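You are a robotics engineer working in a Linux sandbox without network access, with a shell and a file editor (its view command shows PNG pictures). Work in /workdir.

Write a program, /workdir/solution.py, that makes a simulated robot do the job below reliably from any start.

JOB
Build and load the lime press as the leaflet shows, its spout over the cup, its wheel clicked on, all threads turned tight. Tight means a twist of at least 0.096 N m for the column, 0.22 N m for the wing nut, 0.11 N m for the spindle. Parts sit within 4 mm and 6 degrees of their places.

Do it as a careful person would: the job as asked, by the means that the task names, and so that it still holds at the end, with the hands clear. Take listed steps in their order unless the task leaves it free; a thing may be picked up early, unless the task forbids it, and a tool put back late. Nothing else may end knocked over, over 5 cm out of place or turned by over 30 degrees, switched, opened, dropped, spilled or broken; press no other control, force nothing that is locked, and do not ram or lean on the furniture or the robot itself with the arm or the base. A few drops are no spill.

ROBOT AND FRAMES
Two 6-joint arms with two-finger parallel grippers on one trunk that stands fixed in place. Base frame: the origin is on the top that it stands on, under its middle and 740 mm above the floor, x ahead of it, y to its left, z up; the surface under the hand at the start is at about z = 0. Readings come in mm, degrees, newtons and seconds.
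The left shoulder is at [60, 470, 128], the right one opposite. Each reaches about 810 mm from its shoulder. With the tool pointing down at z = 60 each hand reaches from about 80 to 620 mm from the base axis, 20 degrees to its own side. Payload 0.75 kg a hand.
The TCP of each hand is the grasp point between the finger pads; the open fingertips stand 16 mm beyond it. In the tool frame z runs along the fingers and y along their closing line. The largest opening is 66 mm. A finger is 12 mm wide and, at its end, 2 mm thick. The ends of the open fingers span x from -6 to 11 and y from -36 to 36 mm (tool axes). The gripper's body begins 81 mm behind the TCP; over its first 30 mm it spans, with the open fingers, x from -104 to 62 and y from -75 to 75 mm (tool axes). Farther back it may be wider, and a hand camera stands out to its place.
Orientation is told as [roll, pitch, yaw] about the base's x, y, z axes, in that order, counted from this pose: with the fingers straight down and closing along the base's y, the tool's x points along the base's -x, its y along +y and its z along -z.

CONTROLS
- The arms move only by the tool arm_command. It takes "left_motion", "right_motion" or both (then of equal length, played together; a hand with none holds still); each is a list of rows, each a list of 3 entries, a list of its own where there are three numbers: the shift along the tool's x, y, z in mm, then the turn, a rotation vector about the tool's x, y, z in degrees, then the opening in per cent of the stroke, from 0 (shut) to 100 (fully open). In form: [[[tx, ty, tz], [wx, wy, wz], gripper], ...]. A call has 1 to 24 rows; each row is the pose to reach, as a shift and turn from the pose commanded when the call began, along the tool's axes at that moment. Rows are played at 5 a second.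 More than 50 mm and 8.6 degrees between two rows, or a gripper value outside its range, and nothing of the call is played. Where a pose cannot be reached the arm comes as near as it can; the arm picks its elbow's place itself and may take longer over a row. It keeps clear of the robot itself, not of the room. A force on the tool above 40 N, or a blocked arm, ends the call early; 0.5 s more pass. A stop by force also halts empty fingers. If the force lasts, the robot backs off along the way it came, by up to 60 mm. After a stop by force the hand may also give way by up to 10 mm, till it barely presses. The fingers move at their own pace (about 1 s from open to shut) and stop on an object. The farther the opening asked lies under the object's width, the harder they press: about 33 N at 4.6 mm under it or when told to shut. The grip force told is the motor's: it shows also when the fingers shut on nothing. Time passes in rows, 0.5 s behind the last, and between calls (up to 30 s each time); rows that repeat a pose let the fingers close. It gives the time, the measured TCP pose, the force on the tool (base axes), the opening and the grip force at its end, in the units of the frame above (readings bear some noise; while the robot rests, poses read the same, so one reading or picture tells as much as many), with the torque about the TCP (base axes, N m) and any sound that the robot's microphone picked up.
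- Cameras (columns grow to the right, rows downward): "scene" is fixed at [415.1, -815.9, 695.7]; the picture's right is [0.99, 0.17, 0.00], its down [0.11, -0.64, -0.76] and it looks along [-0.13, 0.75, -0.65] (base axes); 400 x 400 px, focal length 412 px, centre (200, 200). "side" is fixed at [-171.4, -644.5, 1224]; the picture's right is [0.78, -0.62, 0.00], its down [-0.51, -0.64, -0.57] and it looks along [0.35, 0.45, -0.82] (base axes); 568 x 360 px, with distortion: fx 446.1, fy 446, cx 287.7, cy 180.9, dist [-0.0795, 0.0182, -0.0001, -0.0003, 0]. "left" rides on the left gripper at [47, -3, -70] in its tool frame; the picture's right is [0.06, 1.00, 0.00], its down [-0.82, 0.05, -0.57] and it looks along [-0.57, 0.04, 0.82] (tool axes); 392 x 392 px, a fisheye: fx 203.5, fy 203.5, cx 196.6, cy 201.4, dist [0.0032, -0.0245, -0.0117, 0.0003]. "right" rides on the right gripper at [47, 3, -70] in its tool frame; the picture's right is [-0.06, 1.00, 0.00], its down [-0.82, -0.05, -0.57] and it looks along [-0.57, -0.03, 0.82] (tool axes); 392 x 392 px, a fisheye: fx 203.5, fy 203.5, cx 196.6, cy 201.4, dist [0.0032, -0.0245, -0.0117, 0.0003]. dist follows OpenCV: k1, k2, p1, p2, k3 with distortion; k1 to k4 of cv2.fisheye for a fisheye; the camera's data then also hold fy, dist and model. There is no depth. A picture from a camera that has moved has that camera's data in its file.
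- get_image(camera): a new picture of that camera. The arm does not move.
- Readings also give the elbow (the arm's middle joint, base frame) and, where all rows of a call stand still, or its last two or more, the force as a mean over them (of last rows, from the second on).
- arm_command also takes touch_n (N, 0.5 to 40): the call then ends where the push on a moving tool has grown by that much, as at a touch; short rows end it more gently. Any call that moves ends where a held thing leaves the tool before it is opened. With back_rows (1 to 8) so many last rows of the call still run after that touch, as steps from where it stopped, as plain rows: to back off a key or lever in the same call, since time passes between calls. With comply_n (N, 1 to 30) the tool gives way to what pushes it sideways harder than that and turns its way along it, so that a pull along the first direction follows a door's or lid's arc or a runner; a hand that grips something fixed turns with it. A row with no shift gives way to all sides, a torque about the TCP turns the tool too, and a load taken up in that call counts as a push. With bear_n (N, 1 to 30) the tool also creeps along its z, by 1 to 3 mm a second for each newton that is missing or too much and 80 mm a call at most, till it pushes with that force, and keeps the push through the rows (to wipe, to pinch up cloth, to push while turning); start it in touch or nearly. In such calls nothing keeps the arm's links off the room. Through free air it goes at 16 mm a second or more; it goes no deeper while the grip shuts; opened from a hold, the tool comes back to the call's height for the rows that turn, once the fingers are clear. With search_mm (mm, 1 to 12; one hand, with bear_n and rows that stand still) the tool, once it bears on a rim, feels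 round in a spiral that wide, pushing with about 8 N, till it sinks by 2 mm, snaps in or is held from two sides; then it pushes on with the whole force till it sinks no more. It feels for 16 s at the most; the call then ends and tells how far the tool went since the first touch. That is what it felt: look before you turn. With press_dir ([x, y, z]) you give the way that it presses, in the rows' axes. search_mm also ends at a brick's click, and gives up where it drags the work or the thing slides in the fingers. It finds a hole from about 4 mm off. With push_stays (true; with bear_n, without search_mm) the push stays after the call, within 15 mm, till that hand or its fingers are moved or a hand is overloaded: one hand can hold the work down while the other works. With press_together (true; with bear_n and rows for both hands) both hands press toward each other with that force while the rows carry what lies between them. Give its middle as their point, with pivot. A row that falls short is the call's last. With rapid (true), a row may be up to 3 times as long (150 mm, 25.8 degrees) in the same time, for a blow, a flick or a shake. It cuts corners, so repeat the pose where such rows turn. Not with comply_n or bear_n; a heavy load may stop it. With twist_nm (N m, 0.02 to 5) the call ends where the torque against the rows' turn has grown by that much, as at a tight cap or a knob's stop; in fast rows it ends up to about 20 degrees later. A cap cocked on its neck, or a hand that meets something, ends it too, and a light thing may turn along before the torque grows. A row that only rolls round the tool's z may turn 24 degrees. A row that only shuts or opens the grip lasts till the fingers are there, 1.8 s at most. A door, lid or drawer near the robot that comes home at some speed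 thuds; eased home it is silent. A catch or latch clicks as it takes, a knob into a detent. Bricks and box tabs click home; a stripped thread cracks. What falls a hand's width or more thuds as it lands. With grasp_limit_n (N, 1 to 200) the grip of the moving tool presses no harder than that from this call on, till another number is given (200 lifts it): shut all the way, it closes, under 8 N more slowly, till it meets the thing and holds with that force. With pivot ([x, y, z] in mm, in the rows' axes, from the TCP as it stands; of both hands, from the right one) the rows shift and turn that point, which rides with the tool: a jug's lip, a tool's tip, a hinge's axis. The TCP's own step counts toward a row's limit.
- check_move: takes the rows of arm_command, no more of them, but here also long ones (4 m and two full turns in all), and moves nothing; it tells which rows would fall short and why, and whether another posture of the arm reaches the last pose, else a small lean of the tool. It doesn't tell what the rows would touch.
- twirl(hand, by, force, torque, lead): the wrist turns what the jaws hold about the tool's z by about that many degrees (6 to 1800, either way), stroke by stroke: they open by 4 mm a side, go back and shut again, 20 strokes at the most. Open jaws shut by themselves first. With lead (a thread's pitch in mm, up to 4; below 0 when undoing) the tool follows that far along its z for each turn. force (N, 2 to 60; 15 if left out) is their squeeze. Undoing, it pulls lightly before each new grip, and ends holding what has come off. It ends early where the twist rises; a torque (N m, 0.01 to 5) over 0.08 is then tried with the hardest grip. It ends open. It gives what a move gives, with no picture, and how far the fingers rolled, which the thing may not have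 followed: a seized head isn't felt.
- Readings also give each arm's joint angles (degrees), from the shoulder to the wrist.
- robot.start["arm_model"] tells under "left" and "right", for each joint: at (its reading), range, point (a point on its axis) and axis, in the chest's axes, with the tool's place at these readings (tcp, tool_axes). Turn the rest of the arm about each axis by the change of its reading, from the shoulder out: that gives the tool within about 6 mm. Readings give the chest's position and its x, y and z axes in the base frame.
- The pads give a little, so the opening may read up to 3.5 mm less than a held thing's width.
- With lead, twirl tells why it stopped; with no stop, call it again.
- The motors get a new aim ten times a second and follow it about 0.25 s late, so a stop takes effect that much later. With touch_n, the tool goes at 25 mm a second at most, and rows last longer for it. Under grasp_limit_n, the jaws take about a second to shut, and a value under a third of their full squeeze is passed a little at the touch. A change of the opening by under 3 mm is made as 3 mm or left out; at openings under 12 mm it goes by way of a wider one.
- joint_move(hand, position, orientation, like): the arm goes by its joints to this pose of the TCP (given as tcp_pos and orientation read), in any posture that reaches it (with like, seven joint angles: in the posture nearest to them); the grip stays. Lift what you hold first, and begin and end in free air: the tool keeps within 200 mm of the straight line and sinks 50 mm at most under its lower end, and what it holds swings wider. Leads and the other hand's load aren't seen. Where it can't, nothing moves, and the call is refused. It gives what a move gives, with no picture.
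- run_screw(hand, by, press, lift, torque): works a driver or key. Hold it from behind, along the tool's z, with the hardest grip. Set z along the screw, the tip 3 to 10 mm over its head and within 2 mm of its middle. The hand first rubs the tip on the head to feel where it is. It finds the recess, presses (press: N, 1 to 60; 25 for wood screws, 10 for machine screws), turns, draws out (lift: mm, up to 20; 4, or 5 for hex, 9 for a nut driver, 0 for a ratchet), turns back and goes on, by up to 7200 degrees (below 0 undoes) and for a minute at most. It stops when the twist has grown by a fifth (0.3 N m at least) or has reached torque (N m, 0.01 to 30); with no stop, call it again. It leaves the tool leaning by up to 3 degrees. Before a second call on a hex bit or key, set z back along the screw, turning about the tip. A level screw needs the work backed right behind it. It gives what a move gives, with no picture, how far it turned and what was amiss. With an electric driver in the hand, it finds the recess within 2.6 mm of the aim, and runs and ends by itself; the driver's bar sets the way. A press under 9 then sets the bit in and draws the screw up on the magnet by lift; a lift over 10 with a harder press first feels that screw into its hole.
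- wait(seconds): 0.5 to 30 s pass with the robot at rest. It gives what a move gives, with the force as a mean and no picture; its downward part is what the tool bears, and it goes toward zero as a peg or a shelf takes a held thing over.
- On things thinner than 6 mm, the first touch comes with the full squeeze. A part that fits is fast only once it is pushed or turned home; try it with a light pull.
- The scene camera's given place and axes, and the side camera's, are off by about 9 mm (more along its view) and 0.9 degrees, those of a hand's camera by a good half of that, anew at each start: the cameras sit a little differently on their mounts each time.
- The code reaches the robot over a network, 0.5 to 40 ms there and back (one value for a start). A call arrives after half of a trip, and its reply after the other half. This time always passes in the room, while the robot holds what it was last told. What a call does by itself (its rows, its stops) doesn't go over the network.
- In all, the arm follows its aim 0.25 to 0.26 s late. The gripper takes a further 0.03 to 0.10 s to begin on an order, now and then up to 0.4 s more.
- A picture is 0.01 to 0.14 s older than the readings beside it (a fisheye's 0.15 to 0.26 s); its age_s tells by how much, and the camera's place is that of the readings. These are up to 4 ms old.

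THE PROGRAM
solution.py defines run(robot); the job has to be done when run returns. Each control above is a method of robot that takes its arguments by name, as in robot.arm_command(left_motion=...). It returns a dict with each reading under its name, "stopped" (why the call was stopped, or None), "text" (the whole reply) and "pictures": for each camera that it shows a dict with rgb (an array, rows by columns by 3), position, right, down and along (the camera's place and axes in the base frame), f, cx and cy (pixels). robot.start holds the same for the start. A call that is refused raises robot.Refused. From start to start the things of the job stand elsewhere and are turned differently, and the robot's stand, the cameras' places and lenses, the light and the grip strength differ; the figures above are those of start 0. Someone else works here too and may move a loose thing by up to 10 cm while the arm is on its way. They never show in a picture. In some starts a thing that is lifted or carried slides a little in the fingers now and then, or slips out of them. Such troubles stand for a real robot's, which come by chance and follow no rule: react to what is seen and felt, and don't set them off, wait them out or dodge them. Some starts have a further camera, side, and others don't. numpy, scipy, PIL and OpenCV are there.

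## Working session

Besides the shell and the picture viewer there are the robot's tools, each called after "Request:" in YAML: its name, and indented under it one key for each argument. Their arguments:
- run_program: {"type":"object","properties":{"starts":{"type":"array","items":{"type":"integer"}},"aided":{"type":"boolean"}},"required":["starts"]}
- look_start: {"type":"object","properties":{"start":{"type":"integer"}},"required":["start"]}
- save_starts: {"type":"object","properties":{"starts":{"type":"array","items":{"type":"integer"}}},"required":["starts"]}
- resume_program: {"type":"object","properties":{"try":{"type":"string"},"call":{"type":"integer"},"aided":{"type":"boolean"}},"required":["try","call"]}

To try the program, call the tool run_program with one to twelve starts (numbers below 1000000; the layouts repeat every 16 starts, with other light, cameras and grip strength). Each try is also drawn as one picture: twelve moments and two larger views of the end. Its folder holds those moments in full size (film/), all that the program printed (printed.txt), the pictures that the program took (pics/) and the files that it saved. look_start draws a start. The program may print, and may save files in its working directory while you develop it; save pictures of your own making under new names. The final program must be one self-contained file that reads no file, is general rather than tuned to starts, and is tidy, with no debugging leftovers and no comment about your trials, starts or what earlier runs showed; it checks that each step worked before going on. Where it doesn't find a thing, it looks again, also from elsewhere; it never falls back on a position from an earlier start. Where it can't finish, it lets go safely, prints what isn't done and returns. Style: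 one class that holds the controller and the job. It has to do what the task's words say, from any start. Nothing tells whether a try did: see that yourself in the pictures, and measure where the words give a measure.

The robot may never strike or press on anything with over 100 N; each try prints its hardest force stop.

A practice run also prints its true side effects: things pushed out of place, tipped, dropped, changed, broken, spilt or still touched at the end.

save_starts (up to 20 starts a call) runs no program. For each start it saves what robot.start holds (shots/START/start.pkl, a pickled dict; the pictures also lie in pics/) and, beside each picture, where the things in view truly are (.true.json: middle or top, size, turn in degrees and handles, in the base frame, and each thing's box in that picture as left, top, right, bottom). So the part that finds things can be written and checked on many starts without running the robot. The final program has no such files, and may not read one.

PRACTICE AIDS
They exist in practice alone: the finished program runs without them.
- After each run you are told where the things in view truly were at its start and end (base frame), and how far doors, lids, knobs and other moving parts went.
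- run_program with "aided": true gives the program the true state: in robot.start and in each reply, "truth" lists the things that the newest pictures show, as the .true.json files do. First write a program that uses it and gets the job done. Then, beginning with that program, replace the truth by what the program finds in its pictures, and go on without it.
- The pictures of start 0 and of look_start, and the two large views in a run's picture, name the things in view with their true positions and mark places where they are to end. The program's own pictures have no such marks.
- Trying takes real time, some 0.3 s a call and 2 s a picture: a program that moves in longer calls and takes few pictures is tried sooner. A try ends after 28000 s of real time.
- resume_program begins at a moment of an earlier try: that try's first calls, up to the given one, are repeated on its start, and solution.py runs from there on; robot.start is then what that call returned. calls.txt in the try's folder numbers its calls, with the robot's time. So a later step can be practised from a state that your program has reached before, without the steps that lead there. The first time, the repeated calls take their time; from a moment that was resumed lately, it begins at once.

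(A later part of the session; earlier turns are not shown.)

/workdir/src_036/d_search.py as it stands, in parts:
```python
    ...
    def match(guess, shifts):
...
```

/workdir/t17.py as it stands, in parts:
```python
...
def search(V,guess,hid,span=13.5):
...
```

```bash
cd /workdir && python3 - <<'E'
import re
for r in ('037_start68','037_start65'):
    t=open(f'runs/{r}/printed.txt').read().split('\n')
    i=max(k for k,l in enumerate(t) if l.startswith('TRUE fasten nut'))
    j=next(k for k in range(i,len(t)) if t[k].startswith('TRUE fasten spindle'))
    print('#####',r)
    for l in t[i:j+1]:
        l=re.sub(r' +',' ',l)
        if l.startswith(' poke'): print(re.sub(r' at \[.*?\] reached','',l[5:]).split(' [')[0:2],end='') if 0 else print(re.sub(r'\[[^\]]*\]$','',re.sub(r' at \[.*?\] reached','',l[5:])),end=';')
        else: print('\n'+l[:130],end='')
E
```

```text
##### 037_start68

TRUE fasten nut ([21.8, -69.4, 181.0], 142.0, 0) [([357.0, 69.0, 30.0], -89.0, 0)]
== mark 1583 t=2078 wall=3085 nut
 measure spindle [ 405.2 -552. 11.9] [0.99, -0.0, 0.16] support 0.10 colour 0.32
 measure spindle [ 216.1 -570.8 12.2] [-0.98, -0.07, 0.16] support -0.05 colour 0.57
 measure spindle [ 326.9 -550.6 11.8] [0.99, 0.01, 0.16] support 0.12 colour 0.37
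 free [ 196.1 -556. 8.4] [0.99, 0.04, 0.1] score 0.06 support 0.04
 free [ 158.2 -592.9 40.8] [0.0, 0.32, -0.95] score 0.05 support 0.13
 free [ 160.8 -551.4 14.9] [0.99, -0.02, 0.14] score 0.05 support 0.11
 measure spindle [ 158.2 -592.9 40.8] [0.0, 0.32, -0.95] support 0.12 colour 0.98
 free [ 236.5 -567.5 17.6] [0.94, -0.24, 0.23] score 0.06 support 0.00
 free [ 172.3 -548.3 10.8] [0.99, -0.01, 0.13] score 0.06 support 0.15
 free [ 197.8 -558.2 12.6] [0.99, 0.02, 0.15] score 0.05 support 0.01
 measure spindle [ 172.3 -548.3 10.8] [0.99, -0.01, 0.13] support 0.13 colour 0.37
 free [ 168. -548.1 10. ] [0.99, -0.01, 0.12] score 0.06 support 0.18
 free [ 202. -556.2 7.3] [0.99, 0.05, 0.11] score 0.06 support 0.04
 free [ 158.1 -522.2 18.4] [0.78, 0.62, -0.13] score 0.06 support 0.02
 measure spindle [ 168. -548.1 10. ] [0.99, -0.01, 0.12] support 0.15 colour 0.36
 free [ 218.1 -576.4 20.7] [0.93, -0.14, 0.34] score 0.06 support 0.04
 free [ 204.8 -556.7 10.7] [-0.99, 0.03, 0.17] score 0.06 support 0.00
 free [ 244.7 -564.3 16.3] [0.94, -0.22, 0.26] score 0.05 support 0.02
 measure spindle [ 233.8 -548.4 11.7] [0.99, -0.01, 0.16] support 0.10 colour 0.37
 free [ 300.8 -552.8 3.6] [0.97, 0.04, 0.22] score 0.05 support 0.12
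 free [ 284. -572.5 11.7] [0.98, 0.05, 0.2] score 0.04 support 0.00
 free [ 297.4 -550.6 40.9] [-0.15, 0.29, -0.95] score 0.04 support 0.11
 measure spindle [ 300.8 -552.8 3.6] [0.97, 0.04, 0.22] support 0.11 colour 0.42
 free [ 280.8 -556.9 12.6] [0.98, 0.03, 0.2] score 0.05 support 0.00
 free [ 285.1 -549.9 5.5] [-0.97, 0.15, 0.22] score 0.04 support 0.09
 free [ 307. -549.7 8.3] [0.95, 0.09, 0.3] score 0.04 support 0.14
 measure spindle [ 307. -549.7 8.3] [0.95, 0.09, 0.3] support 0.11 colour 0.31
 free [ 140.1 -547.3 35.2] [0.33, 0.12, -0.94] score 0.06 support 0.16
 free [ 156. -518.2 10.4] [0.03, -0.99, 0.17] score 0.06 support 0.11
 free [ 135. -551.7 11.8] [-0.67, 0.73, -0.1] score 0.06 support 0.04
 measure spindle [ 140.1 -547.3 35.2] [0.33, 0.12, -0.94] support 0.14 colour 0.55
 free [ 335. -589.6 9.5] [-0.52, -0.85, 0.04] score 0.03 support 0.01
 free [ 326.9 -544.3 8.1] [0.93, 0.34, 0.16] score 0.02 support 0.01
 free [ 326.7 -537.9 4.8] [0.07, -1.0, -0.0] score 0.02 support 0.05
 measure spindle [ 326.7 -537.9 4.8] [0.07, -1.0, -0.0] support 0.05 colour 0.34
 free [ 334.6 -589.2 9.6] [-0.51, -0.86, 0.07] score 0.03 support 0.01
 free [ 327.5 -544.4 8.3] [0.93, 0.33, 0.16] score 0.02 support 0.01
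 free [ 369.2 -543.6 15.5] [0.88, 0.34, 0.34] score 0.02 support 0.03
 measure spindle [ 369.2 -543.6 15.5] [0.88, 0.34, 0.34] support 0.03 colour 0.16
 free [-72.4 164.3 42.1] [0.34, -0.14, 0.93] score 0.03 support 0.05
 free [-56.2 188.6 18.9] [0.98, 0.01, -0.2] score 0.03 support 0.02
 free [-36.1 175.7 12.8] [-0.96, 0.05, 0.26] score 0.03 support 0.05
 measure spindle [-72.4 164.3 42.1] [0.34, -0.14, 0.93] support 0.06 colour 0.99
 free [-68. 282.3 38.7] [-0.38, 0.14, -0.92] score 0.06 support 0.17
 free [-88.3 307.2 15.9] [0.92, 0.38, -0.02] score 0.05 support 0.09
 free [-70.6 266.7 41. ] [0.34, 0.28, 0.9] score 0.05 support 0.13
 measure spindle [-68. 282.3 38.7] [-0.38, 0.14, -0.92] support 0.14 colour 0.87
 free [-72.7 269.8 33.5] [0.34, 0.26, 0.9] score 0.05 support 0.12
 free [-81.8 308.1 12.6] [0.94, 0.34, 0.02] score 0.04 support 0.08
 free [ -9.3 324.6 19.9] [0.36, 0.88, 0.31] score 0.04 support 0.00
 measure spindle [-72.7 269.8 33.5] [0.34, 0.26, 0.9] support 0.11 colour 0.90
 free [ 203.1 -565.6 17.2] [-0.95, -0.25, 0.19] score 0.06 support 0.02
 free [ 238.5 -558.4 14.1] [0.99, 0.05, 0.13] score 0.05 support 0.01
 free [ 201.1 -562.9 15.9] [0.98, -0.11, 0.19] score 0.05 support 0.00
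 measure spindle [ 209.3 -547.4 11.8] [0.99, 0.03, 0.16] support 0.09 colour 0.32
 free [ 292.4 -559.8 6.5] [0.96, -0.21, 0.16] score 0.05 support 0.02
 free [ 306. -587.3 43.4] [-0.3, 0.1, -0.95] score 0.05 support 0.16
 free [ 336. -582.9 30.7] [0.38, 0.1, -0.92] score 0.04 support 0.18
 measure spindle [ 336. -582.9 30.7] [0.38, 0.1, -0.92] support 0.14 colour 0.68
 free [ 279.3 -575.5 15.2] [0.92, -0.39, -0.05] score 0.05 support 0.02
 free [ 311.6 -588.5 38.3] [-0.21, -0.05, -0.98] score 0.05 support 0.22
 free [ 345.9 -582.8 40.7] [0.31, -0.14, 0.94] score 0.04 support 0.09
 measure spindle [ 311.6 -588.5 38.3] [-0.21, -0.05, -0.98] support 0.16 colour 0.80
 measure spindle [ 543.5 -174.5 12.4] [-0.56, 0.81, 0.15] support 0.53 colour 0.58
 measure spindle [ 544.1 -173.9 12.3] [-0.52, 0.84, 0.16] support 0.50 colour 0.59
 nudge [-0.7 0.7 0. ] [ 572. -213.8 18.5] cost 117
 measure spindle [ 527.8 -152. 12.5] [-0.51, 0.85, 0.16] support 0.55 colour 0.61
 plan spindle right lean 56 w 28 cost 58
 last look 0.36 0.34 [ 0.1 -0. 0.6 -0.2 -0.3 0.3] [ 0.1 0.1 -0.1 0. -0. -0.1]
 grasp [ 0.6 -0.7 1.7 0.1 -0.1 0.1] w 27.0 f 30.4 [3.7, 3.2, 0.2]
 hold 0.70 154 [-1.7 1.1 3.5 -0.6 0.4 0.9] [-3. 5.2 0. ] 0.2 ; [0.2 0.1 0.2] -0.2 ; [1.9 1.1 0.2] -0.5 ; [0.2 2.1 0.2] -0.2 ; [-1.5 1.1 0.2] 0.2 ; [-1.5 -0.9 0.2] -0.0 ; [ 0.2 -1.9 0.2] -0.3 ; [ 1.9 -0.9 0.2] -0.7 ;
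the spindle does not go into its place.
 hold 0.57 157 [ 3.8 -0.8 -10.8 0.3 15.2 -0.5]
 hold 0.69 159 [ 0.6 0. -1.2 0. 1.5 -0.1] [-0.1 6. 0. ] 2.9 ; [-2.1 0. 2.9] -0.1 ; [-0.4 1. 2.9] -0.1 ; [-2.1 2. 2.9] -0.0 ; [-3.8 1. 2.9] -0.1 ; [-3.8 -1. 2.9] -0.1 ; [-2.1 -2. 2.9] -0.2 ; [-0.4 -1. 2.9] -0.0 ; [-0.1 3.5 2.9] -0.2 ; [-2.1 4. 2.9] -0.1 ; [-4.1 3.5 2.9] 0.0 ; [-5.6 2. 2.9] -0.2 ; [-6.1 0. 2.9] -0.5 ; [-5.6 -2. 2.9] -0.1 ; [-4.1 -3.4 2.9] -0.1 ; [-2.1 -4. 2.9] -0.4 ; [-0.1 -3.4 2.9] -0.1 ; [ 1.3 -2. 2.9] -0.2 ; [1.9 0. 2.9] -0.5 ; [1.3 2. 2.9] -0.1 ;
the spindle does not go into its place.
 put back at [ 488.4 -432.5 0. ] tilt 0
 put [-0. 0.9 1.8 0.3 0.2 0.3] [-6.1, 1.9, 6.8] 27.0
 measure spindle [ 489.2 -440.9 38.9] [-0.0, 0.0, 1.0] support 0.71 colour 0.58
 measure spindle [ 489.1 -440.4 39.6] [0.0, -0.0, 1.0] support 0.71 colour 0.66
 plan spindle right lean 38 w 28 cost 16
 last look 0.71 0.80 [ 0.6 0.1 -0.4 0.2 -0.2 0.1] [ 0.8 -0.5 -0.3 -0.1 -0.1 0. ]
 grasp [ 0.6 1.2 0. 0.4 -0.2 0.1] w 27.2 f 29.2 [2.0, 1.0, 0.0]
 hold 0.85 149 [-0.4 -1.3 -0.1 0.9 0.8 -0.7] [-5.2 3. 0. ] -2.1 ; [ 1.1 1.7 -2.1] 0.1 ; [ 2.8 2.7 -2.1] 0.8 ; [ 1.1 3.7 -2.1] 1.1 ; [-0.6 2.7 -2.1] 2.9 ; [-0.6 0.7 -2.1] 1.0 ; [ 1.1 -0.3 -2.1] 1.0 ; [ 2.8 0.7 -2.1] 1.1 ;
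the spindle cannot be brought over its place.
 hold 0.87 146 [-0.9 0.4 3.1 -0.3 -1.2 0.2]
the spindle cannot be brought over its place.
 put back at [ 488.4 -432.5 0. ] tilt 0
 [2010 2693s] stops so far: 1 / stopped in row 6 (right hand): the arm was blocked
 hold 0.51 143 [-3.6 1.6 4.5 -1.4 -3.8 1. ]
 bar 0.44 474 [ 4.1 -5.2 0.3 -1.7] [-5.2 3.1 0. ] -1.7 ; [ 0.8 1.3 -1.7] -0.1 ; [ 2.6 2.3 -1.7] -0.1 ; [ 0.8 3.3 -1.7] 0.1 ; [-0.9 2.3 -1.7] -0.3 ; [-0.9 0.3 -1.7] -0.7 ; [ 0.8 -0.7 -1.7] -0.6 ; [ 2.6 0.3 -1.7] -0.5 ; [ 2.8 4.7 -1.7] 0.1 ; [ 0.8 5.3 -1.7] -0.1 ; [-1.2 4.7 -1.7] 0.0 ; [-2.6 3.3 -1.7] -0.3 ; [-3.2 1.3 -1.7] -0.9 ; [-2.6 -0.7 -1.7] -1.5 ;
 [2105 2814s] heard: thud / stops so far: 1
 bar 0.27 518 [ 3.3 -4.3 0.1 -0.1]
 wind spindle left lean 7.1 start -90 friction 0.05
 bar 0.37 520 [0.3 1.2 0.6 0.1]
 missed 23.4 [ 0.2 -0. 4.4]
 bar 0.38 539 [0.1 1. 0.3 0.4]
 missed 24.9 [ 1.6 -1.7 -0.7]
 bar 0.37 558 [0.3 1.2 0.4 0.3]
 missed 24.7 [-2. 1.5 -1.3]
 bar 0.37 570 [0.1 1.3 0.5 0.6]
 missed 23.8 [-0. 1.3 3.2]
 bar 0.40 557 [0.1 0.9 1.3 0.2]
 missed 23.8 [-1.2 0.8 -0.9]
the spindle is not on its thread.
 free [417.3 37.2 80.4] [-0.2, -0.97, -0.11] score 0.05 support 0.09
 free [377.2 60.1 189.5] [0.75, 0.57, 0.35] score 0.04 support 0.05
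 free [403.4 49.8 187.2] [-0.09, -0.09, 0.99] score 0.04 support 0.22
 measure spindle [387.5 53.3 221.8] [0.0, 0.0, 1.0] support 0.22 colour 0.02
 free [417.1 7.1 52.1] [0.19, -0.41, -0.89] score 0.07 support 0.26
 free [439.6 -9.9 26.9] [-0.12, -0.93, 0.36] score 0.07 support 0.09
 free [419. 9.2 64.3] [-0.29, 0.39, 0.87] score 0.06 support 0.34
 measure spindle [419. 9.2 64.3] [-0.29, 0.39, 0.87] support 0.23 colour 0.11
 free [416.9 6.4 50.8] [0.18, -0.39, -0.9] score 0.08 support 0.32
 free [438.8 -7.9 28.9] [-0.13, -0.92, 0.37] score 0.07 support 0.08
 free [418.7 5.9 61.4] [-0.26, 0.46, 0.85] score 0.06 support 0.28
 measure spindle [416.9 6.4 50.8] [0.18, -0.39, -0.9] support 0.24 colour 0.21
 free [366.9 144.5 43.1] [0.01, 0.76, -0.64] score 0.07 support 0.10
 free [343.5 171.4 12.3] [0.99, 0.09, -0.14] score 0.07 support 0.05
 free [336.9 167.3 17.8] [-0.99, -0.13, -0.0] score 0.06 support 0.01
 measure spindle [366.9 144.5 43.1] [0.01, 0.76, -0.64] support 0.12 colour 0.01
 free [339.3 301.3 45.2] [0.08, -0.17, -0.98] score 0.09 support 0.08
 free [323.6 309.7 19.9] [-0.99, -0.16, 0.04] score 0.08 support 0.00
 free [338. 300. 41.2] [0.33, -0.3, 0.89] score 0.08 support 0.07
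 measure spindle [339.3 301.3 45.2] [0.08, -0.17, -0.98] support 0.13 colour 0.91
 free [405.4 159.9 18.1] [0.99, -0.11, -0.08] score 0.07 support 0.05
 free [350.2 172.3 19.9] [0.98, 0.06, -0.16] score 0.06 support 0.03
 free [344.1 158.5 56.4] [-0.24, -0.07, -0.97] score 0.06 support 0.12
 measure spindle [344.1 158.5 56.4] [-0.24, -0.07, -0.97] support 0.12 colour 0.01
 free [337.5 308.2 24.6] [-0.98, -0.16, -0.11] score 0.10 support 0.00
 free [354.4 300.7 45.7] [-0.0, -0.2, -0.98] score 0.09 support 0.08
 free [365.8 313.3 20.2] [0.98, 0.17, -0.04] score 0.08 support 0.00
 measure spindle [354.4 300.7 45.7] [-0.0, -0.2, -0.98] support 0.13 colour 0.92
 free [190.4 282.4 14.5] [0.94, -0.17, 0.29] score 0.01 support 0.00
 free [181.4 243.6 19.9] [0.86, -0.11, 0.49] score 0.01 support 0.00
 free [169. 298.3 39.4] [0.3, 0.19, 0.94] score 0.01 support 0.02
 measure spindle [169. 298.3 39.4] [0.3, 0.19, 0.94] support 0.02 colour 0.01
 free [169.2 407.1 16.8] [0.79, 0.6, 0.11] score 0.10 support 0.02
 free [139. 383.7 9.4] [0.94, 0.32, 0.13] score 0.07 support 0.03
 free [128.8 369.9 23.2] [-0.69, -0.73, -0.01] score 0.06 support 0.08
 measure spindle [169.2 407.1 16.8] [0.79, 0.6, 0.11] support 0.11 colour 0.02
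 free [169.1 407.3 17. ] [0.79, 0.6, 0.11] score 0.10 support 0.02
 free [187.7 411.1 13.5] [-0.97, 0.25, 0.02] score 0.07 support 0.11
 free [138.4 390.6 17.1] [-1.0, -0.07, -0.06] score 0.07 support 0.02
 measure spindle [187.7 411.1 13.5] [-0.97, 0.25, 0.02] support 0.13 colour 0.12
 measure spindle [ 153.3 -190.6 12.1] [-0.05, -0.99, 0.16] support 0.55 colour 0.55
 free [ 153.3 -190.7 12.4] [-0.05, -0.99, 0.15] score 0.18 support 0.41
 free [ 162.4 -218.2 19.6] [-0.43, -0.84, 0.34] score 0.09 support 0.04
 free [ 148.7 -211.4 38. ] [0.2, -0.14, -0.97] score 0.09 support 0.22
 measure spindle [ 153. -190.7 12. ] [-0.05, -0.99, 0.15] support 0.40 colour 0.42
 plan spindle right lean -64 w 28 cost 31
 last look 0.34 0.26 [ 0.6 -0.1 1. 0.1 -0. 0.1] [ 0.3 -0. 0.3 0. 0. 0.2]
 grasp [ 0.8 0.5 -0.1 0.2 -0. -0.4] w 27.2 f 29.6 [0.6, 2.7, 0.3]
 hold 0.55 118 [ 0.8 0.5 0.9 -0.2 1.9 -0.3] [ 1.2 -5.9 0. ] 0.1 ; [0.1 0. 0.1] -2.5 ;
 wind spindle left lean 7.7 start -90 friction 0.04
 stroke 0 gone 180 left 17.5 M 0.09 w 27.6 [ 0. 0.5 -1.3] ([24.0, 0.8, 208.0], -7.0, 0)
 stroke 1 gone 179 left 15.0 M 0.07 w 27.4 [ 0.8 0.6 -6.6] ([24.0, 0.8, 206.0], 175.0, 0)
 stroke 2 gone 179 left 12.5 M 0.08 w 27.6 [-0.6 -0.8 3.2] ([24.0, 0.8, 204.0], -5.0, 0)
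 stroke 3 gone 180 left 10.0 M 0.05 w 27.4 [-0.9 -1.4 -0.9] ([24.0, 0.8, 201.0], 175.0, 0)
 stroke 4 gone 179 left 7.5 M 0.07 w 27.4 [ 0.2 0.2 -0.3] ([24.0, 0.8, 198.0], -4.0, 0)
 stroke 5 gone 179 left 5.1 M 0.07 w 27.4 [ 0.2 0.1 -2.1] ([24.0, 0.8, 196.0], 176.0, 0)
 stroke 6 gone 179 left 2.6 M 0.05 w 27.4 [-0.3 0.6 4.6] ([24.0, 0.8, 194.0], -4.0, 0)
 [2364 3223s] stops so far: 1 / stopped in row 16 (left hand): the torque grew by the amount asked
 stroke 7 gone 175 left 0.1 M -0.21 w 27.4 [-0. 0.1 0.6] ([24.0, 0.8, 191.0], -179.0, 0)
 tight [0.18, 0.28, 0.26, 0.4, 0.3] w 27.2 ([24.0, 0.8, 191.0], 168.0, 0)
TRUE fasten spindle ([24.0, 0.8, 191.0], 168.0, 0) [([361.0, 65.0, 30.0], -92.0, 0)]##### 037_start65

TRUE fasten nut ([23.2, -69.6, 181.0], 39.0, 0) [([356.0, -30.0, 30.0], -91.0, 0)]
== mark 1341 t=1809 wall=2425 nut
 measure spindle [ 456.4 -127.4 12.1] [0.96, 0.24, 0.15] support 0.59 colour 0.62
 plan spindle right lean 75 w 11.6 cost 74
 last look 0.44 0.45 [ 0.4 0.2 -0.3 -0.1 0.4 -0. ] [ 0.4 0.1 -0.7 0. 0.1 -0.4]
 grasp [ 0.2 0.6 0.9 0.1 0.1 -0.1] w 10.4 f 32.8 [0.5, 1.7, 5.9]
 hold 0.47 117 [-0.5 -1. -1.1 0.1 0.6 -0.5] [1.5 5.8 0. ] 0.0 ; [ 0.2 -0.1 0. ] -0.6 ; [1.9 0.9 0. ] -0.5 ; [0.2 1.9 0. ] -0.4 ; [-1.5 0.9 0. ] -0.3 ; [-1.5 -1.1 0. ] 0.6 ; [ 0.2 -2.1 0. ] 1.0 ; [ 1.9 -1.1 0. ] 0.7 ;
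the spindle does not go into its place.
 hold 0.56 134 [ 9.7 0.2 -2.5 -0. -0.2 0.2] [1.5 5.8 0. ] -5.8 ; [ 2.5 -0.8 -4. ] -2.9 ;
 [1457 1920s] heard: thud
 wind spindle right lean 11.0 start -28 friction 0.02
 missed 23.3 [-0.9 0.5 -2. ]
 missed 24.1 [-0.9 -2. -4. ]
 missed 23.7 [-0.9 -0. -1.5]
 missed 24.4 [-1.9 -0.2 -3.1]
 missed 24.4 [-0.3 -0.1 2.5]
the spindle is not on its thread.
 free [390.3 -17.3 199.2] [0.65, 0.03, -0.76] score 0.06 support 0.25
 free [389.8 -60.6 195.2] [0.64, -0.57, -0.51] score 0.06 support 0.23
 free [403.7 -20.3 173.8] [-0.22, -0.03, 0.97] score 0.06 support 0.23
 measure spindle [371.6 -23.1 201.7] [-0.13, 0.16, 0.98] support 0.34 colour 0.44
 free [506.1 76.8 42.8] [-0.31, -0.29, 0.91] score 0.06 support 0.19
 free [497.9 94. 37.5] [0.42, -0.02, -0.91] score 0.05 support 0.36
 free [481.1 90.5 18.3] [-0.97, 0.04, 0.25] score 0.05 support 0.30
 measure spindle [497.9 94. 37.5] [0.42, -0.02, -0.91] support 0.24 colour 0.20
 free [461.8 82.1 37.4] [-0.05, 0.44, -0.9] score 0.05 support 0.40
 free [479.6 89. 21.1] [-0.97, 0.01, 0.26] score 0.05 support 0.33
 free [498.8 81. 43.9] [-0.0, -0.41, 0.91] score 0.05 support 0.29
 measure spindle [461.8 82.1 37.4] [-0.05, 0.44, -0.9] support 0.25 colour 0.28
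 free [ 179.7 -266.6 43. ] [0.04, -0.3, 0.95] score 0.03 support 0.07
 free [ 195.3 -254.3 9.9] [0.96, 0.19, 0.21] score 0.02 support 0.04
 free [ 194.4 -208.4 11. ] [0.95, 0.22, 0.23] score 0.02 support 0.04
 measure spindle [ 179.7 -266.6 43. ] [0.04, -0.3, 0.95] support 0.06 colour 0.00
 free [ 135.3 -398.4 17.5] [0.59, -0.78, 0.21] score 0.05 support 0.05
 free [ 98.9 -372.1 38.2] [-0.02, -0.35, -0.94] score 0.05 support 0.18
 free [ 151.7 -395.5 11.8] [-0.24, 0.97, 0.05] score 0.04 support 0.06
 measure spindle [ 98.9 -372.1 38.2] [-0.02, -0.35, -0.94] support 0.13 colour 0.66
 free [ 136.4 -397.3 19.2] [0.57, -0.79, 0.23] score 0.05 support 0.05
 free [ 104.8 -367.5 43.3] [-0.23, -0.36, -0.91] score 0.05 support 0.26
 free [ 123.1 -385.4 12.9] [-0.94, 0.33, 0.01] score 0.04 support 0.07
 measure spindle [ 104.8 -367.5 43.3] [-0.23, -0.36, -0.91] support 0.18 colour 0.69
 measure spindle [483. 93.1 12.4] [-0.99, 0.02, 0.16] support 0.47 colour 0.76
 free [481.6 92.5 12.6] [-0.98, 0.04, 0.2] score 0.20 support 0.41
 free [494.7 98.4 19.7] [0.91, -0.33, -0.23] score 0.09 support 0.09
 free [469. 105.3 33.5] [-0.45, -0.44, -0.78] score 0.08 support 0.30
 measure spindle [482.5 92.8 12.4] [-0.99, 0.02, 0.16] support 0.45 colour 0.71
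 plan spindle left lean 75 w 28 cost 84
 last look 0.28 0.24 [-0.3 -0.5 -0.4 0.1 0.5 -0.5] [-0.1 -0.4 -0.1 0. 0. -0. ]
 grasp [-0.3 0.1 -1. 0.2 0.3 0. ] w 27.0 f 33.1 [-1.2, 1.7, 3.2]
 hold 0.65 175 [-2.5 1.4 1.8 -0.3 -0.5 1. ] [ 5.2 -3. 0. ] 2.0 ; [0.7 1.2 2. ] 0.3 ; [2.4 2.2 2. ] 0.2 ; [0.7 3.2 2. ] 0.3 ; [-1.1 2.2 2. ] 0.3 ; [-1.1 0.2 2. ] -1.9 ;
 wind spindle right lean 12.6 start -28 friction 0.04
 stroke 0 gone 52 left 19.3 M 0.09 w 27.8 [ 0.2 -0. 2.7] ([22.0, -0.6, 210.0], 45.0, 0)
 stroke 1 gone 71 left 18.3 M 0.11 w 28.1 [2.1 0.1 0.7] ([22.0, 0.4, 209.0], -27.0, 0)
 stroke 2 gone 97 left 16.9 M 0.07 w 28.1 [ 2.9 -0.2 1.5] ([22.0, 0.4, 208.0], -129.0, 0)
 stroke 3 gone 154 left 14.8 M 0.05 w 28.1 [-0.1 -0.4 -0.4] ([22.0, 0.4, 206.0], 75.0, 0)
 stroke 4 gone 179 left 12.3 M 0.07 w 28.1 [ 0.6 -0.6 -1.1] ([22.0, 0.4, 203.0], -104.0, 0)
 stroke 5 gone 179 left 9.8 M 0.08 w 28.5 [ 0.9 -0.9 1.6] ([22.0, 0.4, 201.0], 73.0, 0)
 stroke 6 gone 179 left 7.3 M 0.06 w 28.1 [-0.3 -0.4 -0.5] ([22.0, 0.4, 198.0], -109.0, 0)
 stroke 7 gone 179 left 4.8 M 0.05 w 28.1 [ 0.4 -0.9 0.2] ([22.0, 0.4, 195.0], 67.0, 0)
 stroke 8 gone 179 left 2.4 M 0.06 w 28.1 [ 0.5 -1.1 0.9] ([22.0, 0.4, 193.0], -116.0, 0)
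 [1726 2335s] stopped in row 12 (right hand): the torque grew by the amount asked
 stroke 9 gone 127 left 0.6 M -0.11 w 27.4 [ 0.3 -0. -1.4] ([22.0, 0.4, 191.0], 116.0, 0)
 tight [0.17, 0.18, 0.22, 0.22, 0.24] w 27.0 ([22.0, 0.4, 191.0], 96.0, 0)
TRUE fasten spindle ([22.0, 0.4, 191.0], 96.0, 0) [([356.0, -30.0, 30.0], -91.0, 0)]
```

```bash
cd /workdir && cat > t84.py <<'E'
import re,sys,glob
kind=sys.argv[1]
for r in sorted(sum((glob.glob('runs/%s_start*'%x) for x in sys.argv[2:]),[])):
    t=open(r+'/printed.txt').read().split('\n'); out=[]; on=False
    for l in t:
        m=re.match(r'  plan (\w+) (\w+) lean (-?\d+) w ([\d.]+)',l)
        if m:
            on=m.group(1)==kind
            if on: out.append('| %s%s/%s'%(m.group(2)[0],m.group(3),m.group(4)))
        elif not on: continue
        elif l.startswith('  poke'):
            out.append(re.search(r'reached (\S+)',l).group(1))
        elif l.startswith('  hold'):
            v=[float(x) for x in re.search(r'\[(.*)\]',l).group(1).split()]; out.append('h%.0f'%v[4])
        elif l.startswith('  wind'): out.append('W'); on=False
        elif l.startswith('  put ['): out.append('put')
        elif 'thud' in l: out.append('THUD')
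        elif l.startswith('the '): out.append('!'+l.split()[3][:6])
    s=re.sub(r'\| \S+ put ','',' '.join(out)+' ')
    print(r[5:].replace('_start',':'),s)
E
python3 t84.py spindle 031 033 034 035 037 | cut -c1-260
```

```text
031:0  
031:10 | r30/28 h0 22.6 20.8 W 
031:11  
031:13 | r75/28 h3 28.1 28.0 27.8 27.7 27.4 27.2 27.3 26.8 THUD W | l-64/28 h-1 22.3 20.0 W 
031:14  
031:2  
031:3 | r64/28 h-1 24.9 22.4 W 
031:4  
031:6 | r56/28 | r46/28 h2 23.6 21.3 W | l-56/28 h-1 23.5 21.4 W 
031:7  
033:16  
033:17 | r75/11.6 h-5 -7.7 -6.8 THUD W | l-30/28 h2 3.6 -2.5 W 
033:18 | r56/28 h2 0.5 -2.2 W 
033:20  
033:21 | r46/28 h1 1.9 -2.1 W 
033:23 | r38/28 !slippe | r75/11.6 h4 0.7 -1.6 W 
033:24 | r38/28 h-1 1.2 -2.1 W 
033:25 | r38/28 h2 0.4 -2.2 W 
033:27 | r56/28 h1 1.1 -1.8 W 
033:28 | r-64/28 h0 -0.5 -2.2 W 
033:30  
033:31 | r48/28 !not | r-48/28 h15 h-15 h-0 1.4 -2.1 W 
034:32 | r-64/28 h0 0.7 -2.4 W 
034:33 | r75/11.6 h-0 1.8 -1.6 W 
034:34  
034:35 | r-64/28 h2 0.4 -2.3 W 
034:36 | r56/28 h2 1.5 -2.1 W 
034:37 | r46/28 !slippe 
034:38 
034:39  
034:42  
034:45 
034:46 | r-64/28 !not | r48/28 !slippe | r48/28 !not | r-30/28 h14 h-0 -8.3 -4.9 W | r46/28 h1 0.7 -2.2 W 
034:47 | r48/28 !slippe | r90/11.6 h-9 h-0 -9.2 -5.4 THUD W | r-64/28 h1 -0.5 -2.3 W 
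035:48 | r-64/28 h2 put | r10/28 h1 0.1 -2.2 W 
035:49 | r75/11.6 h2 2.2 -0.4 -0.1 -0.1 -0.7 -1.2 -0.8 -0.3 !not h2 2.0 -0.3 -0.3 -0.4 -2.4 W 
035:50 | r56/28 h3 put | r10/28 h2 -0.2 -1.9 W 
035:51 | r-64/28 h1 -1.1 -2.0 W 
035:52 | r64/28 h2 put | r38/28 h1 0.3 -0.7 -0.3 -0.6 -2.1 W 
035:53 | r46/28 h0 1.2 -2.5 W 
035:54 | r46/28 h0 0.6 -2.1 W 
035:55 | r38/28 h-4 put | r46/28 h1 0.4 -2.2 W 
035:56 | r30/28 h1 0.4 -2.1 W 
035:57 | r38/28 h0 -0.2 -2.3 W 
035:58  
035:62  
037:65 | r75/11.6 h1 0.0 -0.6 -0.5 -0.4 -0.3 0.6 1.0 0.7 !not h-0 -5.8 -2.9 THUD W | l75/28 h-0 2.0 0.3 0.2 0.3 0.3 -1.9 W 
037:67 | r38/28 h0 0.2 -0.2 -2.3 W 
037:68 | r56/28 h0 0.2 -0.2 -0.5 -0.2 0.2 -0.0 -0.3 -0.7 !not h15 h2 2.9 -0.1 -0.1 -0.0 -0.1 -0.1 -0.2 -0.0 -0.2 -0.1 0.0 -0.2 -0.5 -0.1 -0.1 -0.4 -0.1 -0.2 -0.5 -0.1 !not put | r38/28 h1 -2.1 0.1 0.8 1.1 2.9 1.0 1.0 1.1 !be h-1 !be h-4 -1.7 -0.1 -0.1 0.1 -0.3
037:69 | r46/28 h2 0.6 -2.0 W 
037:71 | r46/28 h0 1.4 -0.4 -0.6 -0.8 -0.4 -0.6 -0.5 -0.5 !not h6 1.8 -2.4 W 
037:72 | r38/28 h1 0.6 -1.9 W 
037:74  
037:76 | r-64/28 h0 -1.1 -2.3 W 
037:77 | r75/28 h3 0.9 -2.0 W 
037:78  
037:84 | r56/28 h0 0.6 -2.2 W 
037:94 | r-64/28 !not | r-64/28 h1 0.3 -2.0 W 
```

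```bash
cd /workdir && python3 t84.py column 035 037 | cut -c1-300; python3 t84.py nut 037 | cut -c1-200; python3 t84.py washer 037 | cut -c1-200
```

```text
035:48 | r20/19.2 h0 -6.6 W | r0/19.2 h-0 -6.9 W 
035:49 | r20/19.2 h-0 -6.9 W | r0/19.2 h0 -0.1 -5.8 h2 W 
035:50 | r20/19.2 h-0 -6.5 W | r0/19.2 h-0 -7.6 W 
035:51 | r30/19.2 h-1 -10.1 W | r0/19.2 h-0 -4.3 -10.2 -5.9 h0 W 
035:52 | r46/19.2 h0 put | r46/19.2 h2 -9.6 W | r10/19.2 h-1 -10.2 W 
035:53 | r30/19.2 h-1 put | r30/19.2 h1 -6.3 W | r0/19.2 h-0 -6.0 W 
035:54 | r30/19.2 h0 put | r30/19.2 h0 -10.2 W | r0/19.2 h-0 -8.1 W 
035:55 | r10/19.2 h-0 -8.5 W | r0/19.2 h0 put | r0/19.2 h0 -5.6 W 
035:56 | r30/19.2 h0 -5.6 W | r0/19.2 h-0 -5.2 W 
035:57 | r20/19.2 h-1 -10.9 W | r0/19.2 h-0 -7.8 W 
035:58  
035:62 | r10/19.2 h-0 put | r10/19.2 h0 -0.6 0.1 h2 0.0 h1 0.2 h4 0.0 h4 -11.8 h5 !swivel put | r10/19.2 h2 -8.0 W | r0/19.2 h0 put | r0/19.2 h1 0.6 -7.9 h0 W 
037:65 | r20/19.2 h1 -9.8 W | r0/19.2 h-1 0.1 -7.9 h-0 W 
037:67 | r30/19.2 h0 -7.7 W | r0/19.2 h-1 -10.3 W 
037:68 | r46/19.2 h1 -9.4 W | r10/19.2 h-0 -2.9 0.3 0.2 h2 -0.2 h3 0.1 h4 !swivel h1 -8.5 W 
037:69 | r30/19.2 h2 -8.6 W | r0/19.2 h-0 -6.0 W 
037:71 | r10/19.2 h0 -5.7 W | r0/19.2 h2 !be h2 8.1 1.5 h2 1.5 h2 1.6 h4 !swivel put | r0/19.2 h1 -9.9 W 
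037:72 | r30/19.2 h-0 -5.6 W | r0/19.2 h0 -2.5 -0.2 0.3 h3 0.4 h5 !swivel h0 0.9 -10.8 h0 W 
037:74  
037:76 | r20/19.2 h-2 -0.2 -0.3 h2 -8.1 h0 W | r0/19.2 h-0 -7.0 W 
037:77 | r30/19.2 h-0 -6.8 W | r0/19.2 h-1 -9.4 W 
037:78 | r10/19.2 h1 -8.2 W | r0/19.2 h1 -0.2 -8.2 h1 W 
037:84 | r46/19.2 h1 0.4 0.0 h4 !swivel h-1 0.5 -6.5 h1 W | r10/19.2 h-1 -8.5 W 
037:94 | r10/19.2 h1 -3.5 -0.3 0.1 h5 !swivel h0 0.5 -0.3 h1 -7.2 h2 W | r0/19.2 h-0 -6.8 W 
037:65 | r56/39 !not | r30/39 h1 -4.8 0.8 -5.9 W | r10/15.6 h1 -5.8 W 
037:67 | r38/39 h1 -5.8 W | r10/39 h1 -5.9 W 
037:68 | r46/15.6 h1 -1.1 1.9 1.9 -0.0 -1.7 -1.0 -2.1 -2.3 !not h1 -4.5 1.3 -6.6 W | r20/39 h1 -5.2 1.4 -6.5 W 
037:69 | r38/15.6 !slippe | r38/39 h1 -5.4 W | r10/15.6 h2 -1.3 3.4 3.4 3.2 3.0 -3.1 1.4 3.3 !not h-1 -4.9 1.7 -6.6 W 
037:71 | r20/39 h-0 -6.1 W | r0/39 h-1 -7.1 W 
037:72 | r38/39 h1 1.2 -5.3 W | r10/15.6 h1 -5.7 W 
037:74  
037:76 | r20/39 h0 -4.8 0.5 -6.7 W | r-30/9.6 !slippe !has | r10/39 h-0 -7.2 W 
037:77 | l30/15.6 h3 -5.4 W | r10/39 h1 -5.7 W 
037:78 | r20/15.6 h3 -5.0 1.6 -6.6 W 
037:84 | r46/39 h-1 -3.3 1.3 -6.2 W | r20/39 h1 0.6 -3.4 0.6 -5.3 W 
037:94 | r20/15.6 h2 -5.3 W | r0/39 h-1 -4.8 1.6 -6.5 W 
037:65 | r30/22 h-0 -7.8 | r0/22 h0 -7.3 
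037:67 | r38/22 h0 -10.1 | r10/22 h0 -6.3 
037:68 | l10/22 !been | l10/22 h-1 -8.1 | r20/22 h-2 0.9 -7.7 h-1 
037:69 | l30/22 h-1 -2.7 0.8 -4.3 h35 !swivel h0 0.7 -0.6 h-0 -0.4 h-0 -0.5 h-0 -0.3 h-0 -0.9 h-2 -1.3 h-2 -1.4 h-10 -1.0 h-4 -1.0 h-2 -0.8 h2 -2.0 h-2 -8.3 h-2 | r20/22 h-1 -8.9 
037:71 | r10/22 h-0 0.7 0.0 h0 0.0 h1 -7.1 h0 | r0/22 h0 -2.7 0.3 -7.2 h15 !swivel h2 -4.9 -5.3 -1.7 h-2 -8.0 h-2 
037:72 | r38/22 h1 -7.8 | r10/22 h0 -7.2 
037:74  
037:76 | r20/22 h-3 1.6 -0.5 h-1 -0.6 h0 -6.4 h-0 | r0/22 h0 -7.8 
037:77 | r38/22 h0 -6.0 | r10/22 h1 -7.4 
037:78 | r10/22 h-0 0.6 0.1 h1 -11.1 h1 | r0/22 h1 -6.2 
037:84 | l30/22 h-2 -5.8 | l20/22 h2 -9.2 
037:94 | r10/22 h-1 -0.3 0.0 h-0 -0.3 h-0 -7.9 h-0 | r0/22 h-0 0.2 -6.6 h-0 
```

```bash
cd /workdir && for s in 65 67 68 69 71 72 76 77 84 94; do echo "== $s: $(grep -E '^(the|no|something) ' runs/037_start$s/printed.txt | sort | uniq -c | tr -s ' ' | tr '\n' ';')"; done; sed -n '1,/TRUE stack cup/p' runs/037_start65/printed.txt | cut -c1-150 | head -50
```

```text
== 65:  1 the nut is not in the fingers.; 1 the spindle does not go into its place.; 1 the spindle is not on its thread.;
== 67:  1 the press is not where it was.;
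== 68:  1 the basket does not sit in its place.; 1 the column has swivelled in the fingers.; 1 the nut does not go into its place.; 2 the spindle cannot be brought over its place.; 2 the spindle does not go into its place.; 1 the spindle is not on its thread.; 1 the washer has been moved.;
== 69:  1 the nut does not go into its place.; 1 the nut has slipped out of the fingers.; 1 the pan has slipped out of the fingers.; 1 the washer has swivelled in the fingers.; 1 the wheel has slipped out of the fingers.;
== 71:  1 the column cannot be brought over its place.; 1 the column has swivelled in the fingers.; 1 the crossbar does not sit in its place.; 1 the spindle does not go into its place.; 1 the washer has swivelled in the fingers.;
== 72:  1 the column has swivelled in the fingers.; 1 the lime is not where it was seen.;
== 76:  1 the nut has slipped out of the fingers.; 1 the right arm has been stopped on its way.;
== 77: 
== 84:  1 the column has swivelled in the fingers.;
== 94:  1 the column has swivelled in the fingers.; 1 the spindle is not in the fingers.;
== mark 64 t=104 wall=276 
  measure spindle [ 456.4 -127.2   12.7] [0.96, 0.23, 0.16] support 0.57 colour 0.59
  measure cup [183.  344.6  18.5] [-0.01, -0.0, 1.0] support 0.72 colour 0.82
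  plan cup left lean 0 w 43.8 cost 2
  last look 0.73 0.76 [ 0.4  0.1  0.3  0.3 -0.4  0. ] [ 0.  -0.2  0.2 -0.   0.1 -0. ]
  grasp [-0.   0.1 -0.9  0.2  0.2  0.2] w 42.5 f 6.2 [0.5, -0.7, 1.0]
  hold 0.77 248 [-1.6  0.1 -1.4  0.3 -0.7 -0. ]
  poke [0. 0. 0.] at [ 0.6  1.3 12.4] reached -6.2 [0.4, -1.4, 4.5]
  inspect cup 0.73 0.68 [-1.5 -0.8] [ 1.7  1.3 -1.3  0.1  0. ]
TRUE stack cup ([-47.0, -1.0, 36.0], -47.0, 0) [([356.0, -30.0, 30.0], -90.0, 0)]
```

```bash
cd /workdir && grep -n "stopped on its way" -B12 -A8 runs/037_start76/printed.txt | cut -c1-220; grep -n "arm was blocked" -B8 -A4 runs/037_start68/printed.txt | cut -c1-220;  grep -n "crossbar does not sit" -B14 -A12 runs/037_start71/printed.txt | cut -c1-200
```

```text
204-  measure nut [ 163.8 -411.2    6.9] [-0.75, -0.44, -0.49] support 0.87 colour 0.95
205-  measure nut [ 164.3 -411.5    4.3] [-0.75, -0.45, -0.49] support 0.85 colour 0.96
206-  nudge [ 0.3 -1.   0. ] [ 166.2 -386.1   18.5] cost 101
207-  [1016 1364s] right hand out of reach, approached as far as the arm can: row 1 (row 1: the arm would meet the robot's body; short by 7.0 mm and 0.0 degrees)
208-  [1017 1365s] right hand out of reach, approached as far as the arm can: row 1 (row 1: the arm would meet the robot's body; short by 7.0 mm and 1.0 degrees)
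209-  [1018 1366s] right hand out of reach, approached as far as the arm can: row 1 (row 1: the arm would meet the robot's body; short by 7.0 mm and 1.0 degrees)
210-  [1019 1366s] right hand out of reach, approached as far as the arm can: row 1 (row 1: the arm would meet the robot's body; short by 7.0 mm and 1.0 degrees)
211-  [1020 1367s] right hand out of reach, approached as far as the arm can: row 1 (row 1: the arm would meet the robot's body; short by 8.0 mm and 1.0 degrees)
212-  [1021 1368s] right hand out of reach, approached as far as the arm can: row 1 (row 1: the arm would meet the robot's body; short by 8.0 mm and 1.0 degrees)
213-  measure nut [ 163.2 -412.7    6.2] [-0.92, -0.39, 0.04] support 0.46 colour 0.88
214-  nudge [0. 1. 0.] [ 171.7 -440.7   18.5] cost 90
215-  [1113 1392s] right hand out of reach, approached as far as the arm can: row 11 (row 11: the arm would meet the robot's body; short by 5.0 mm and 0.0 degrees)
216:the right arm has been stopped on its way.
217-  measure nut [ 164.3 -411.6    4.7] [-0.76, -0.44, -0.48] support 0.77 colour 0.97
218-  measure nut [ 164.1 -410.9    7. ] [-0.77, -0.42, -0.48] support 0.88 colour 0.95
219-  nudge [-0.5  0.9  0. ] [ 184.4 -429.2   18.5] cost 99
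220-  measure nut [ 152.1 -387.8    5.3] [-0.86, 0.12, -0.49] support 0.81 colour 0.98
221-  stand up at [ 348.  -368.6   14.3] tilt 34 tool [ 0.   8.3 -5.5]
222-  plan nut right lean -30 w 9.6 cost 67
223-  last look 0.76 0.88 [ 0.5  0.5  0.2 -0.1  0.1  0.1] [ 0.2  0.5  0.6  0.  -0.  -0.3]
224-  grasp [ 0.3  0.3 -0.1  0.1 -0.1  0.1] w 9.6 f 33.0 [-0.9, 0.8, 3.6]
422-  poke [-0.6  2.7 -2.1] at [-0.9  0.5 25.8] reached 2.9 [0.6, 4.2, 6.2]
423-  poke [-0.6  0.7 -2.1] at [-1.4 -1.8 26.5] reached 1.0 [4.9, 8.1, 4.3]
424-  poke [ 1.1 -0.3 -2.1] at [-0.4  1.3 23.6] reached 1.0 [5.6, 12.5, 5.0]
425-  poke [ 2.8  0.7 -2.1] at [-2.  -0.  23.6] reached 1.1 [-1.3, 2.9, 2.6]
426-the spindle cannot be brought over its place.
427-  hold 0.87 146 [-0.9  0.4  3.1 -0.3 -1.2  0.2]
428-the spindle cannot be brought over its place.
429-  put back at [ 488.4 -432.5    0. ] tilt 0
430:  [2010 2693s] stops so far: 1 / stopped in row 6 (right hand): the arm was blocked
431-  hold 0.51 143 [-3.6  1.6  4.5 -1.4 -3.8  1. ]
432-  bar 0.44 474 [ 4.1 -5.2  0.3 -1.7]
433-  poke [-5.2  3.1  0. ] at [-0.3  0.8 25.8] reached -1.7 [3.9, 4.4, 4.2]
434-  poke [ 0.8  1.3 -1.7] at [-0.9  1.8 22.4] reached -0.1 [2.5, 4.2, 5.4]
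141-  stroke 7 gone 165 left 0.1 M -0.13 w 18.1 [-1.   0.4  1.9] ([22.0, -70.0, 102.0], -38.0, 0)
142-  tight [0.11, 0.12, 0.17, 0.21, 0.2] w 18.1 ([22.0, -70.0, 102.0], -53.0, 0)
143-TRUE fasten column ([22.0, -70.0, 102.0], -53.0, 0) [([356.0, -80.0, 30.0], -90.0, 0)]
144-== mark 734 t=978 wall=1224 column
145-  measure crossbar [ 386.1 -310.6   32.5] [-0.0, -0.0, 1.0] support 0.75 colour 0.88
146-  plan crossbar right lean 0 w 30 cost 5
147-  last look 0.74 0.75 [-0.1 -0.1  0.1  0.2 -0.   0. ] [-0.1 -0.1  0.2  0.1  0.1  0. ]
148-  grasp [ 0.6 -0.5 -0.8 -0.1 -0.1 -0.4] w 29.6 f 33.0 [0.2, -0.8, 3.1]
149-  hold 0.75 378 [-1.1  0.1  0.8 -0.2  0.3 -0.3]
150-  poke [0. 0. 0.] at [ 0.2  0.4 32. ] reached 0.8 [2.5, 4.5, 7.1]
151-  poke [-0.  -0.2  0.8] at [-0.1 -0.9 29.5] reached 0.1 [4.4, 4.3, 6.6]
152-  poke [0.9 0.3 0.8] at [-1.6 -1.7 30.8] reached -0.2 [2.9, 5.1, 6.1]
153-  poke [-0.   0.8  0.8] at [-0.8 -0.4 31.4] reached -6.8 [2.6, 4.3, 4.0]
154-  inspect crossbar 0.26 0.47 [ 1.2 -0.1] [  1.2  16.5 -16.5   8.2   0. ]
155:the crossbar does not sit in its place.
156-  measure crossbar [377.2 -80.3 181.5] [-0.01, -0.19, 0.98] support 0.76 colour 0.85
157-  inspect crossbar 0.29 0.52 [1.4 1.8] [  2.3  13.4 -13.4   7.3   0. ]
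158-  measure crossbar [377.2 -80.4 181.5] [-0.02, -0.19, 0.98] support 0.76 colour 0.85
159-  plan crossbar right lean 0 w 30 cost 4
160-  last look 0.70 0.61 [-0.2  0.1  0.4 -0.1  0.   0.1] [-0.1  0.2  0.6 -0.1  0.1  0.2]
161-  grasp [-1.8 -0.3 -2.4 -0.3  0.5 -0. ] w 29.6 f 32.9 [1.3, 2.3, -1.2]
162-  hold 0.78 369 [-0.6  0.   6.1 -0.1  6.3  0.3]
163-  hold 0.74 370 [ 0.2  0.  -0.1 -0.2 -0.3 -0. ]
164-  poke [0. 0. 0.] at [ 0.2 -0.6 32.2] reached -10.2 [3.1, 4.8, 0.7]
165-  inspect crossbar 0.74 0.73 [ 0.4 -0.1] [ 0.4  0.8 -0.8  0.5  0. ]
166-TRUE stack crossbar ([23.0, 0.0, 165.0], -90.0, 0) [([356.0, -80.0, 30.0], -90.0, 0)]
167-== mark 837 t=1101 wall=1376 crossbar
```

```bash
cd /workdir && grep -n "basket does not sit" -B8 -A8 runs/037_start68/printed.txt | cut -c1-200; grep -n "press is not where" -B22 -A12 runs/037_start67/printed.txt | cut -c1-200; sed -n 2004,2014p runs/037_start68/calls.txt | cut -c1-250
```

```text
37-== mark 197 t=285 wall=446 disc
38-  measure basket [495.2 231.1  40.5] [0.0, -0.0, 1.0] support 0.45 colour 0.81
39-  plan basket left lean 0 w 58.4 cost 0
40-  last look 0.43 0.42 [-0.5  0.6 -0.2  0.2  0.7  0.1] [-0.  -0.   0.2 -0.4  0.2  0. ]
41-  grasp [ 0.8 -0.2 -0.8 -0.2 -0.4  0. ] w 58.3 f 17.7 [-0.3, 0.5, 2.2]
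42-  hold 0.54 289 [ 0.2  1.2 -1.1 -0.5  1.2  0. ]
43-  poke [0. 0. 0.] at [ 1.6 -1.2 12.9] reached -7.3 [0.9, -0.7, 0.5]
44-  inspect basket 0.47 0.46 [-1.2 -3.3] [ 3.6 -1.1  1.1  0.5  0. ]
45:the basket does not sit in its place.
46-  measure basket [381.2  62.2  92.2] [-0.01, -0.0, 1.0] support 0.51 colour 0.26
47-  inspect basket 0.48 0.52 [ 0.4 -2.7] [ 2.7 -1.6  1.6  0.4  0. ]
48-TRUE stack basket ([23.0, -2.0, 94.0], -27.0, 0) [([355.0, 70.0, 30.0], -90.0, 0)]
49-== mark 243 t=341 wall=503 basket
50-  measure lime [282.8 245.   17. ] [-0.0, 0.0, 1.0] support 0.75 colour 0.72
51-  plan lime left lean 0 w 45.2 cost 0
52-  last look 0.78 0.83 [ 0.2 -0.1 -0.5  0.  -0.1  0. ] [ 0.3  0.  -0.4  0.1 -0.2  0. ]
53-  grasp [ 0.3  0.  -0.5  0.1  0.1 -0.1] w 43.3 f 3.0 [1.2, -1.7, 0.3]
182-  measure nut [ 332.1 -212.9   20.6] [0.0, 0.0, 1.0] support 0.86 colour 0.98
183-  plan nut right lean 10 w 39 cost 6
184-  last look 0.80 0.67 [ 0.  -0.1  0.2  0.1  0.3 -0.2] [ 0.1 -0.2  0.2  0.   0.  -0.2]
185-  grasp [ 0.9  0.4  0.4  0.2 -0.1 -0.2] w 38.2 f 33.2 [-2.1, -2.4, 2.0]
186-  hold 0.82 88 [ 0.6  0.  -0.3 -0.5  1.  -1.3]
187-  poke [0. 0. 0.] at [-0.1 -0.1 18.4] reached -5.9 [3.0, 4.7, 1.4]
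188-  wind nut right lean 2.3 start -97 friction 0.02
189-    regrip [ 1.   0.9 -7.7] [ 0.2  0.2 -6.9]
190-  stroke 0 gone 180 left 6.9 M 0.09 w 14.8 [-0.5  0.6 -6.7] ([23.0, -70.0, 188.0], 163.0, 0)
191-    regrip [-0.3  0.2 -0.5] [-0.5  0.7 -1.9]
192-  stroke 1 gone 179 left 6.3 M 0.06 w 14.8 [ 1.3 -0.4 -2.1] ([23.0, -70.0, 188.0], -15.0, 0)
193-    regrip [-0.5 -0.  -0.5] [-0.3  0.5 -4.3]
194-  stroke 2 gone 179 left 5.6 M 0.07 w 14.8 [ 1.  -0.5 -4.1] ([23.0, -70.0, 187.0], 167.0, 0)
195-    regrip [-0.7  0.2  2. ] [-0.4  0.3 -1.8]
196-  stroke 3 gone 179 left 5.0 M 0.03 w 14.9 [ 1.  -0.7 -1.3] ([23.0, -70.0, 186.0], -11.0, 0)
197-  [956 1306s] stopped in row 1 (right hand): the held thing left the tool
198-    regrip [-0.7 -0.3  9.2] [-0.4  0.4 10.1]
199-  stroke 4 gone 179 left 4.4 M 0.10 w 11.3 [ 5.7 -4.8 10.5] ([23.0, -70.0, 186.0], -136.0, 0)
200-    regrip [ 0.  -0.   0.1] [0.1 0.1 0.8]
201-  missed 11.0 [0.1 0.1 0.8]
202-  base False [0. 0. 0.]
203-  bar 0.22 329 [ 6.5  3.2  0.2 -0.5]
204:the press is not where it was.
205-  base False [0. 0. 0.]
206-  bar 0.18 288 [-1.9  5.8 -0.   0.4]
207-  wind nut right lean 6.0 start -98 friction 0.05
208-    regrip [0.3 2.4 3.3] [-0.2  0.4  6.5]
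209-  missed 38.0 [-0.2  0.4  6.5]
210-    regrip [ 0.4 -0.6  0. ] [-0.7 -0.3  1.1]
211-  stroke 0 gone 175 left 3.8 M 0.06 w 14.9 [0.2 2.  1.4] ([23.7, -69.4, 185.0], 62.0, 0)
212-    regrip [-0.7  0.9 -2. ] [-0.1  1.2 -3.8]
213-  stroke 1 gone 179 left 3.2 M 0.03 w 14.9 [ 0.2  0.7 -3.8] ([23.7, -69.4, 185.0], -119.0, 0)
214-    regrip [-0.   1.7  3. ] [-0.2  0.4  5.6]
215-  stroke 2 gone 179 left 2.5 M 0.03 w 14.8 [-0.   0.9  4.6] ([23.7, -69.4, 184.0], 62.0, 0)
216-    regrip [-0.1 -0.1 -0.7] [-0.5  0.4  0.3]
2004 2683.7 s arm_command
2005 2684.8 s wait
2006 2684.8 s get_image
2007 2686.5 s arm_command
2008 2688.0 s arm_command
2009 2689.8 s arm_command
2010 2692.7 s arm_command
2011 2693.9 s arm_command
2012 2694.9 s wait
2013 2694.9 s get_image
2014 2696.8 s arm_command
```

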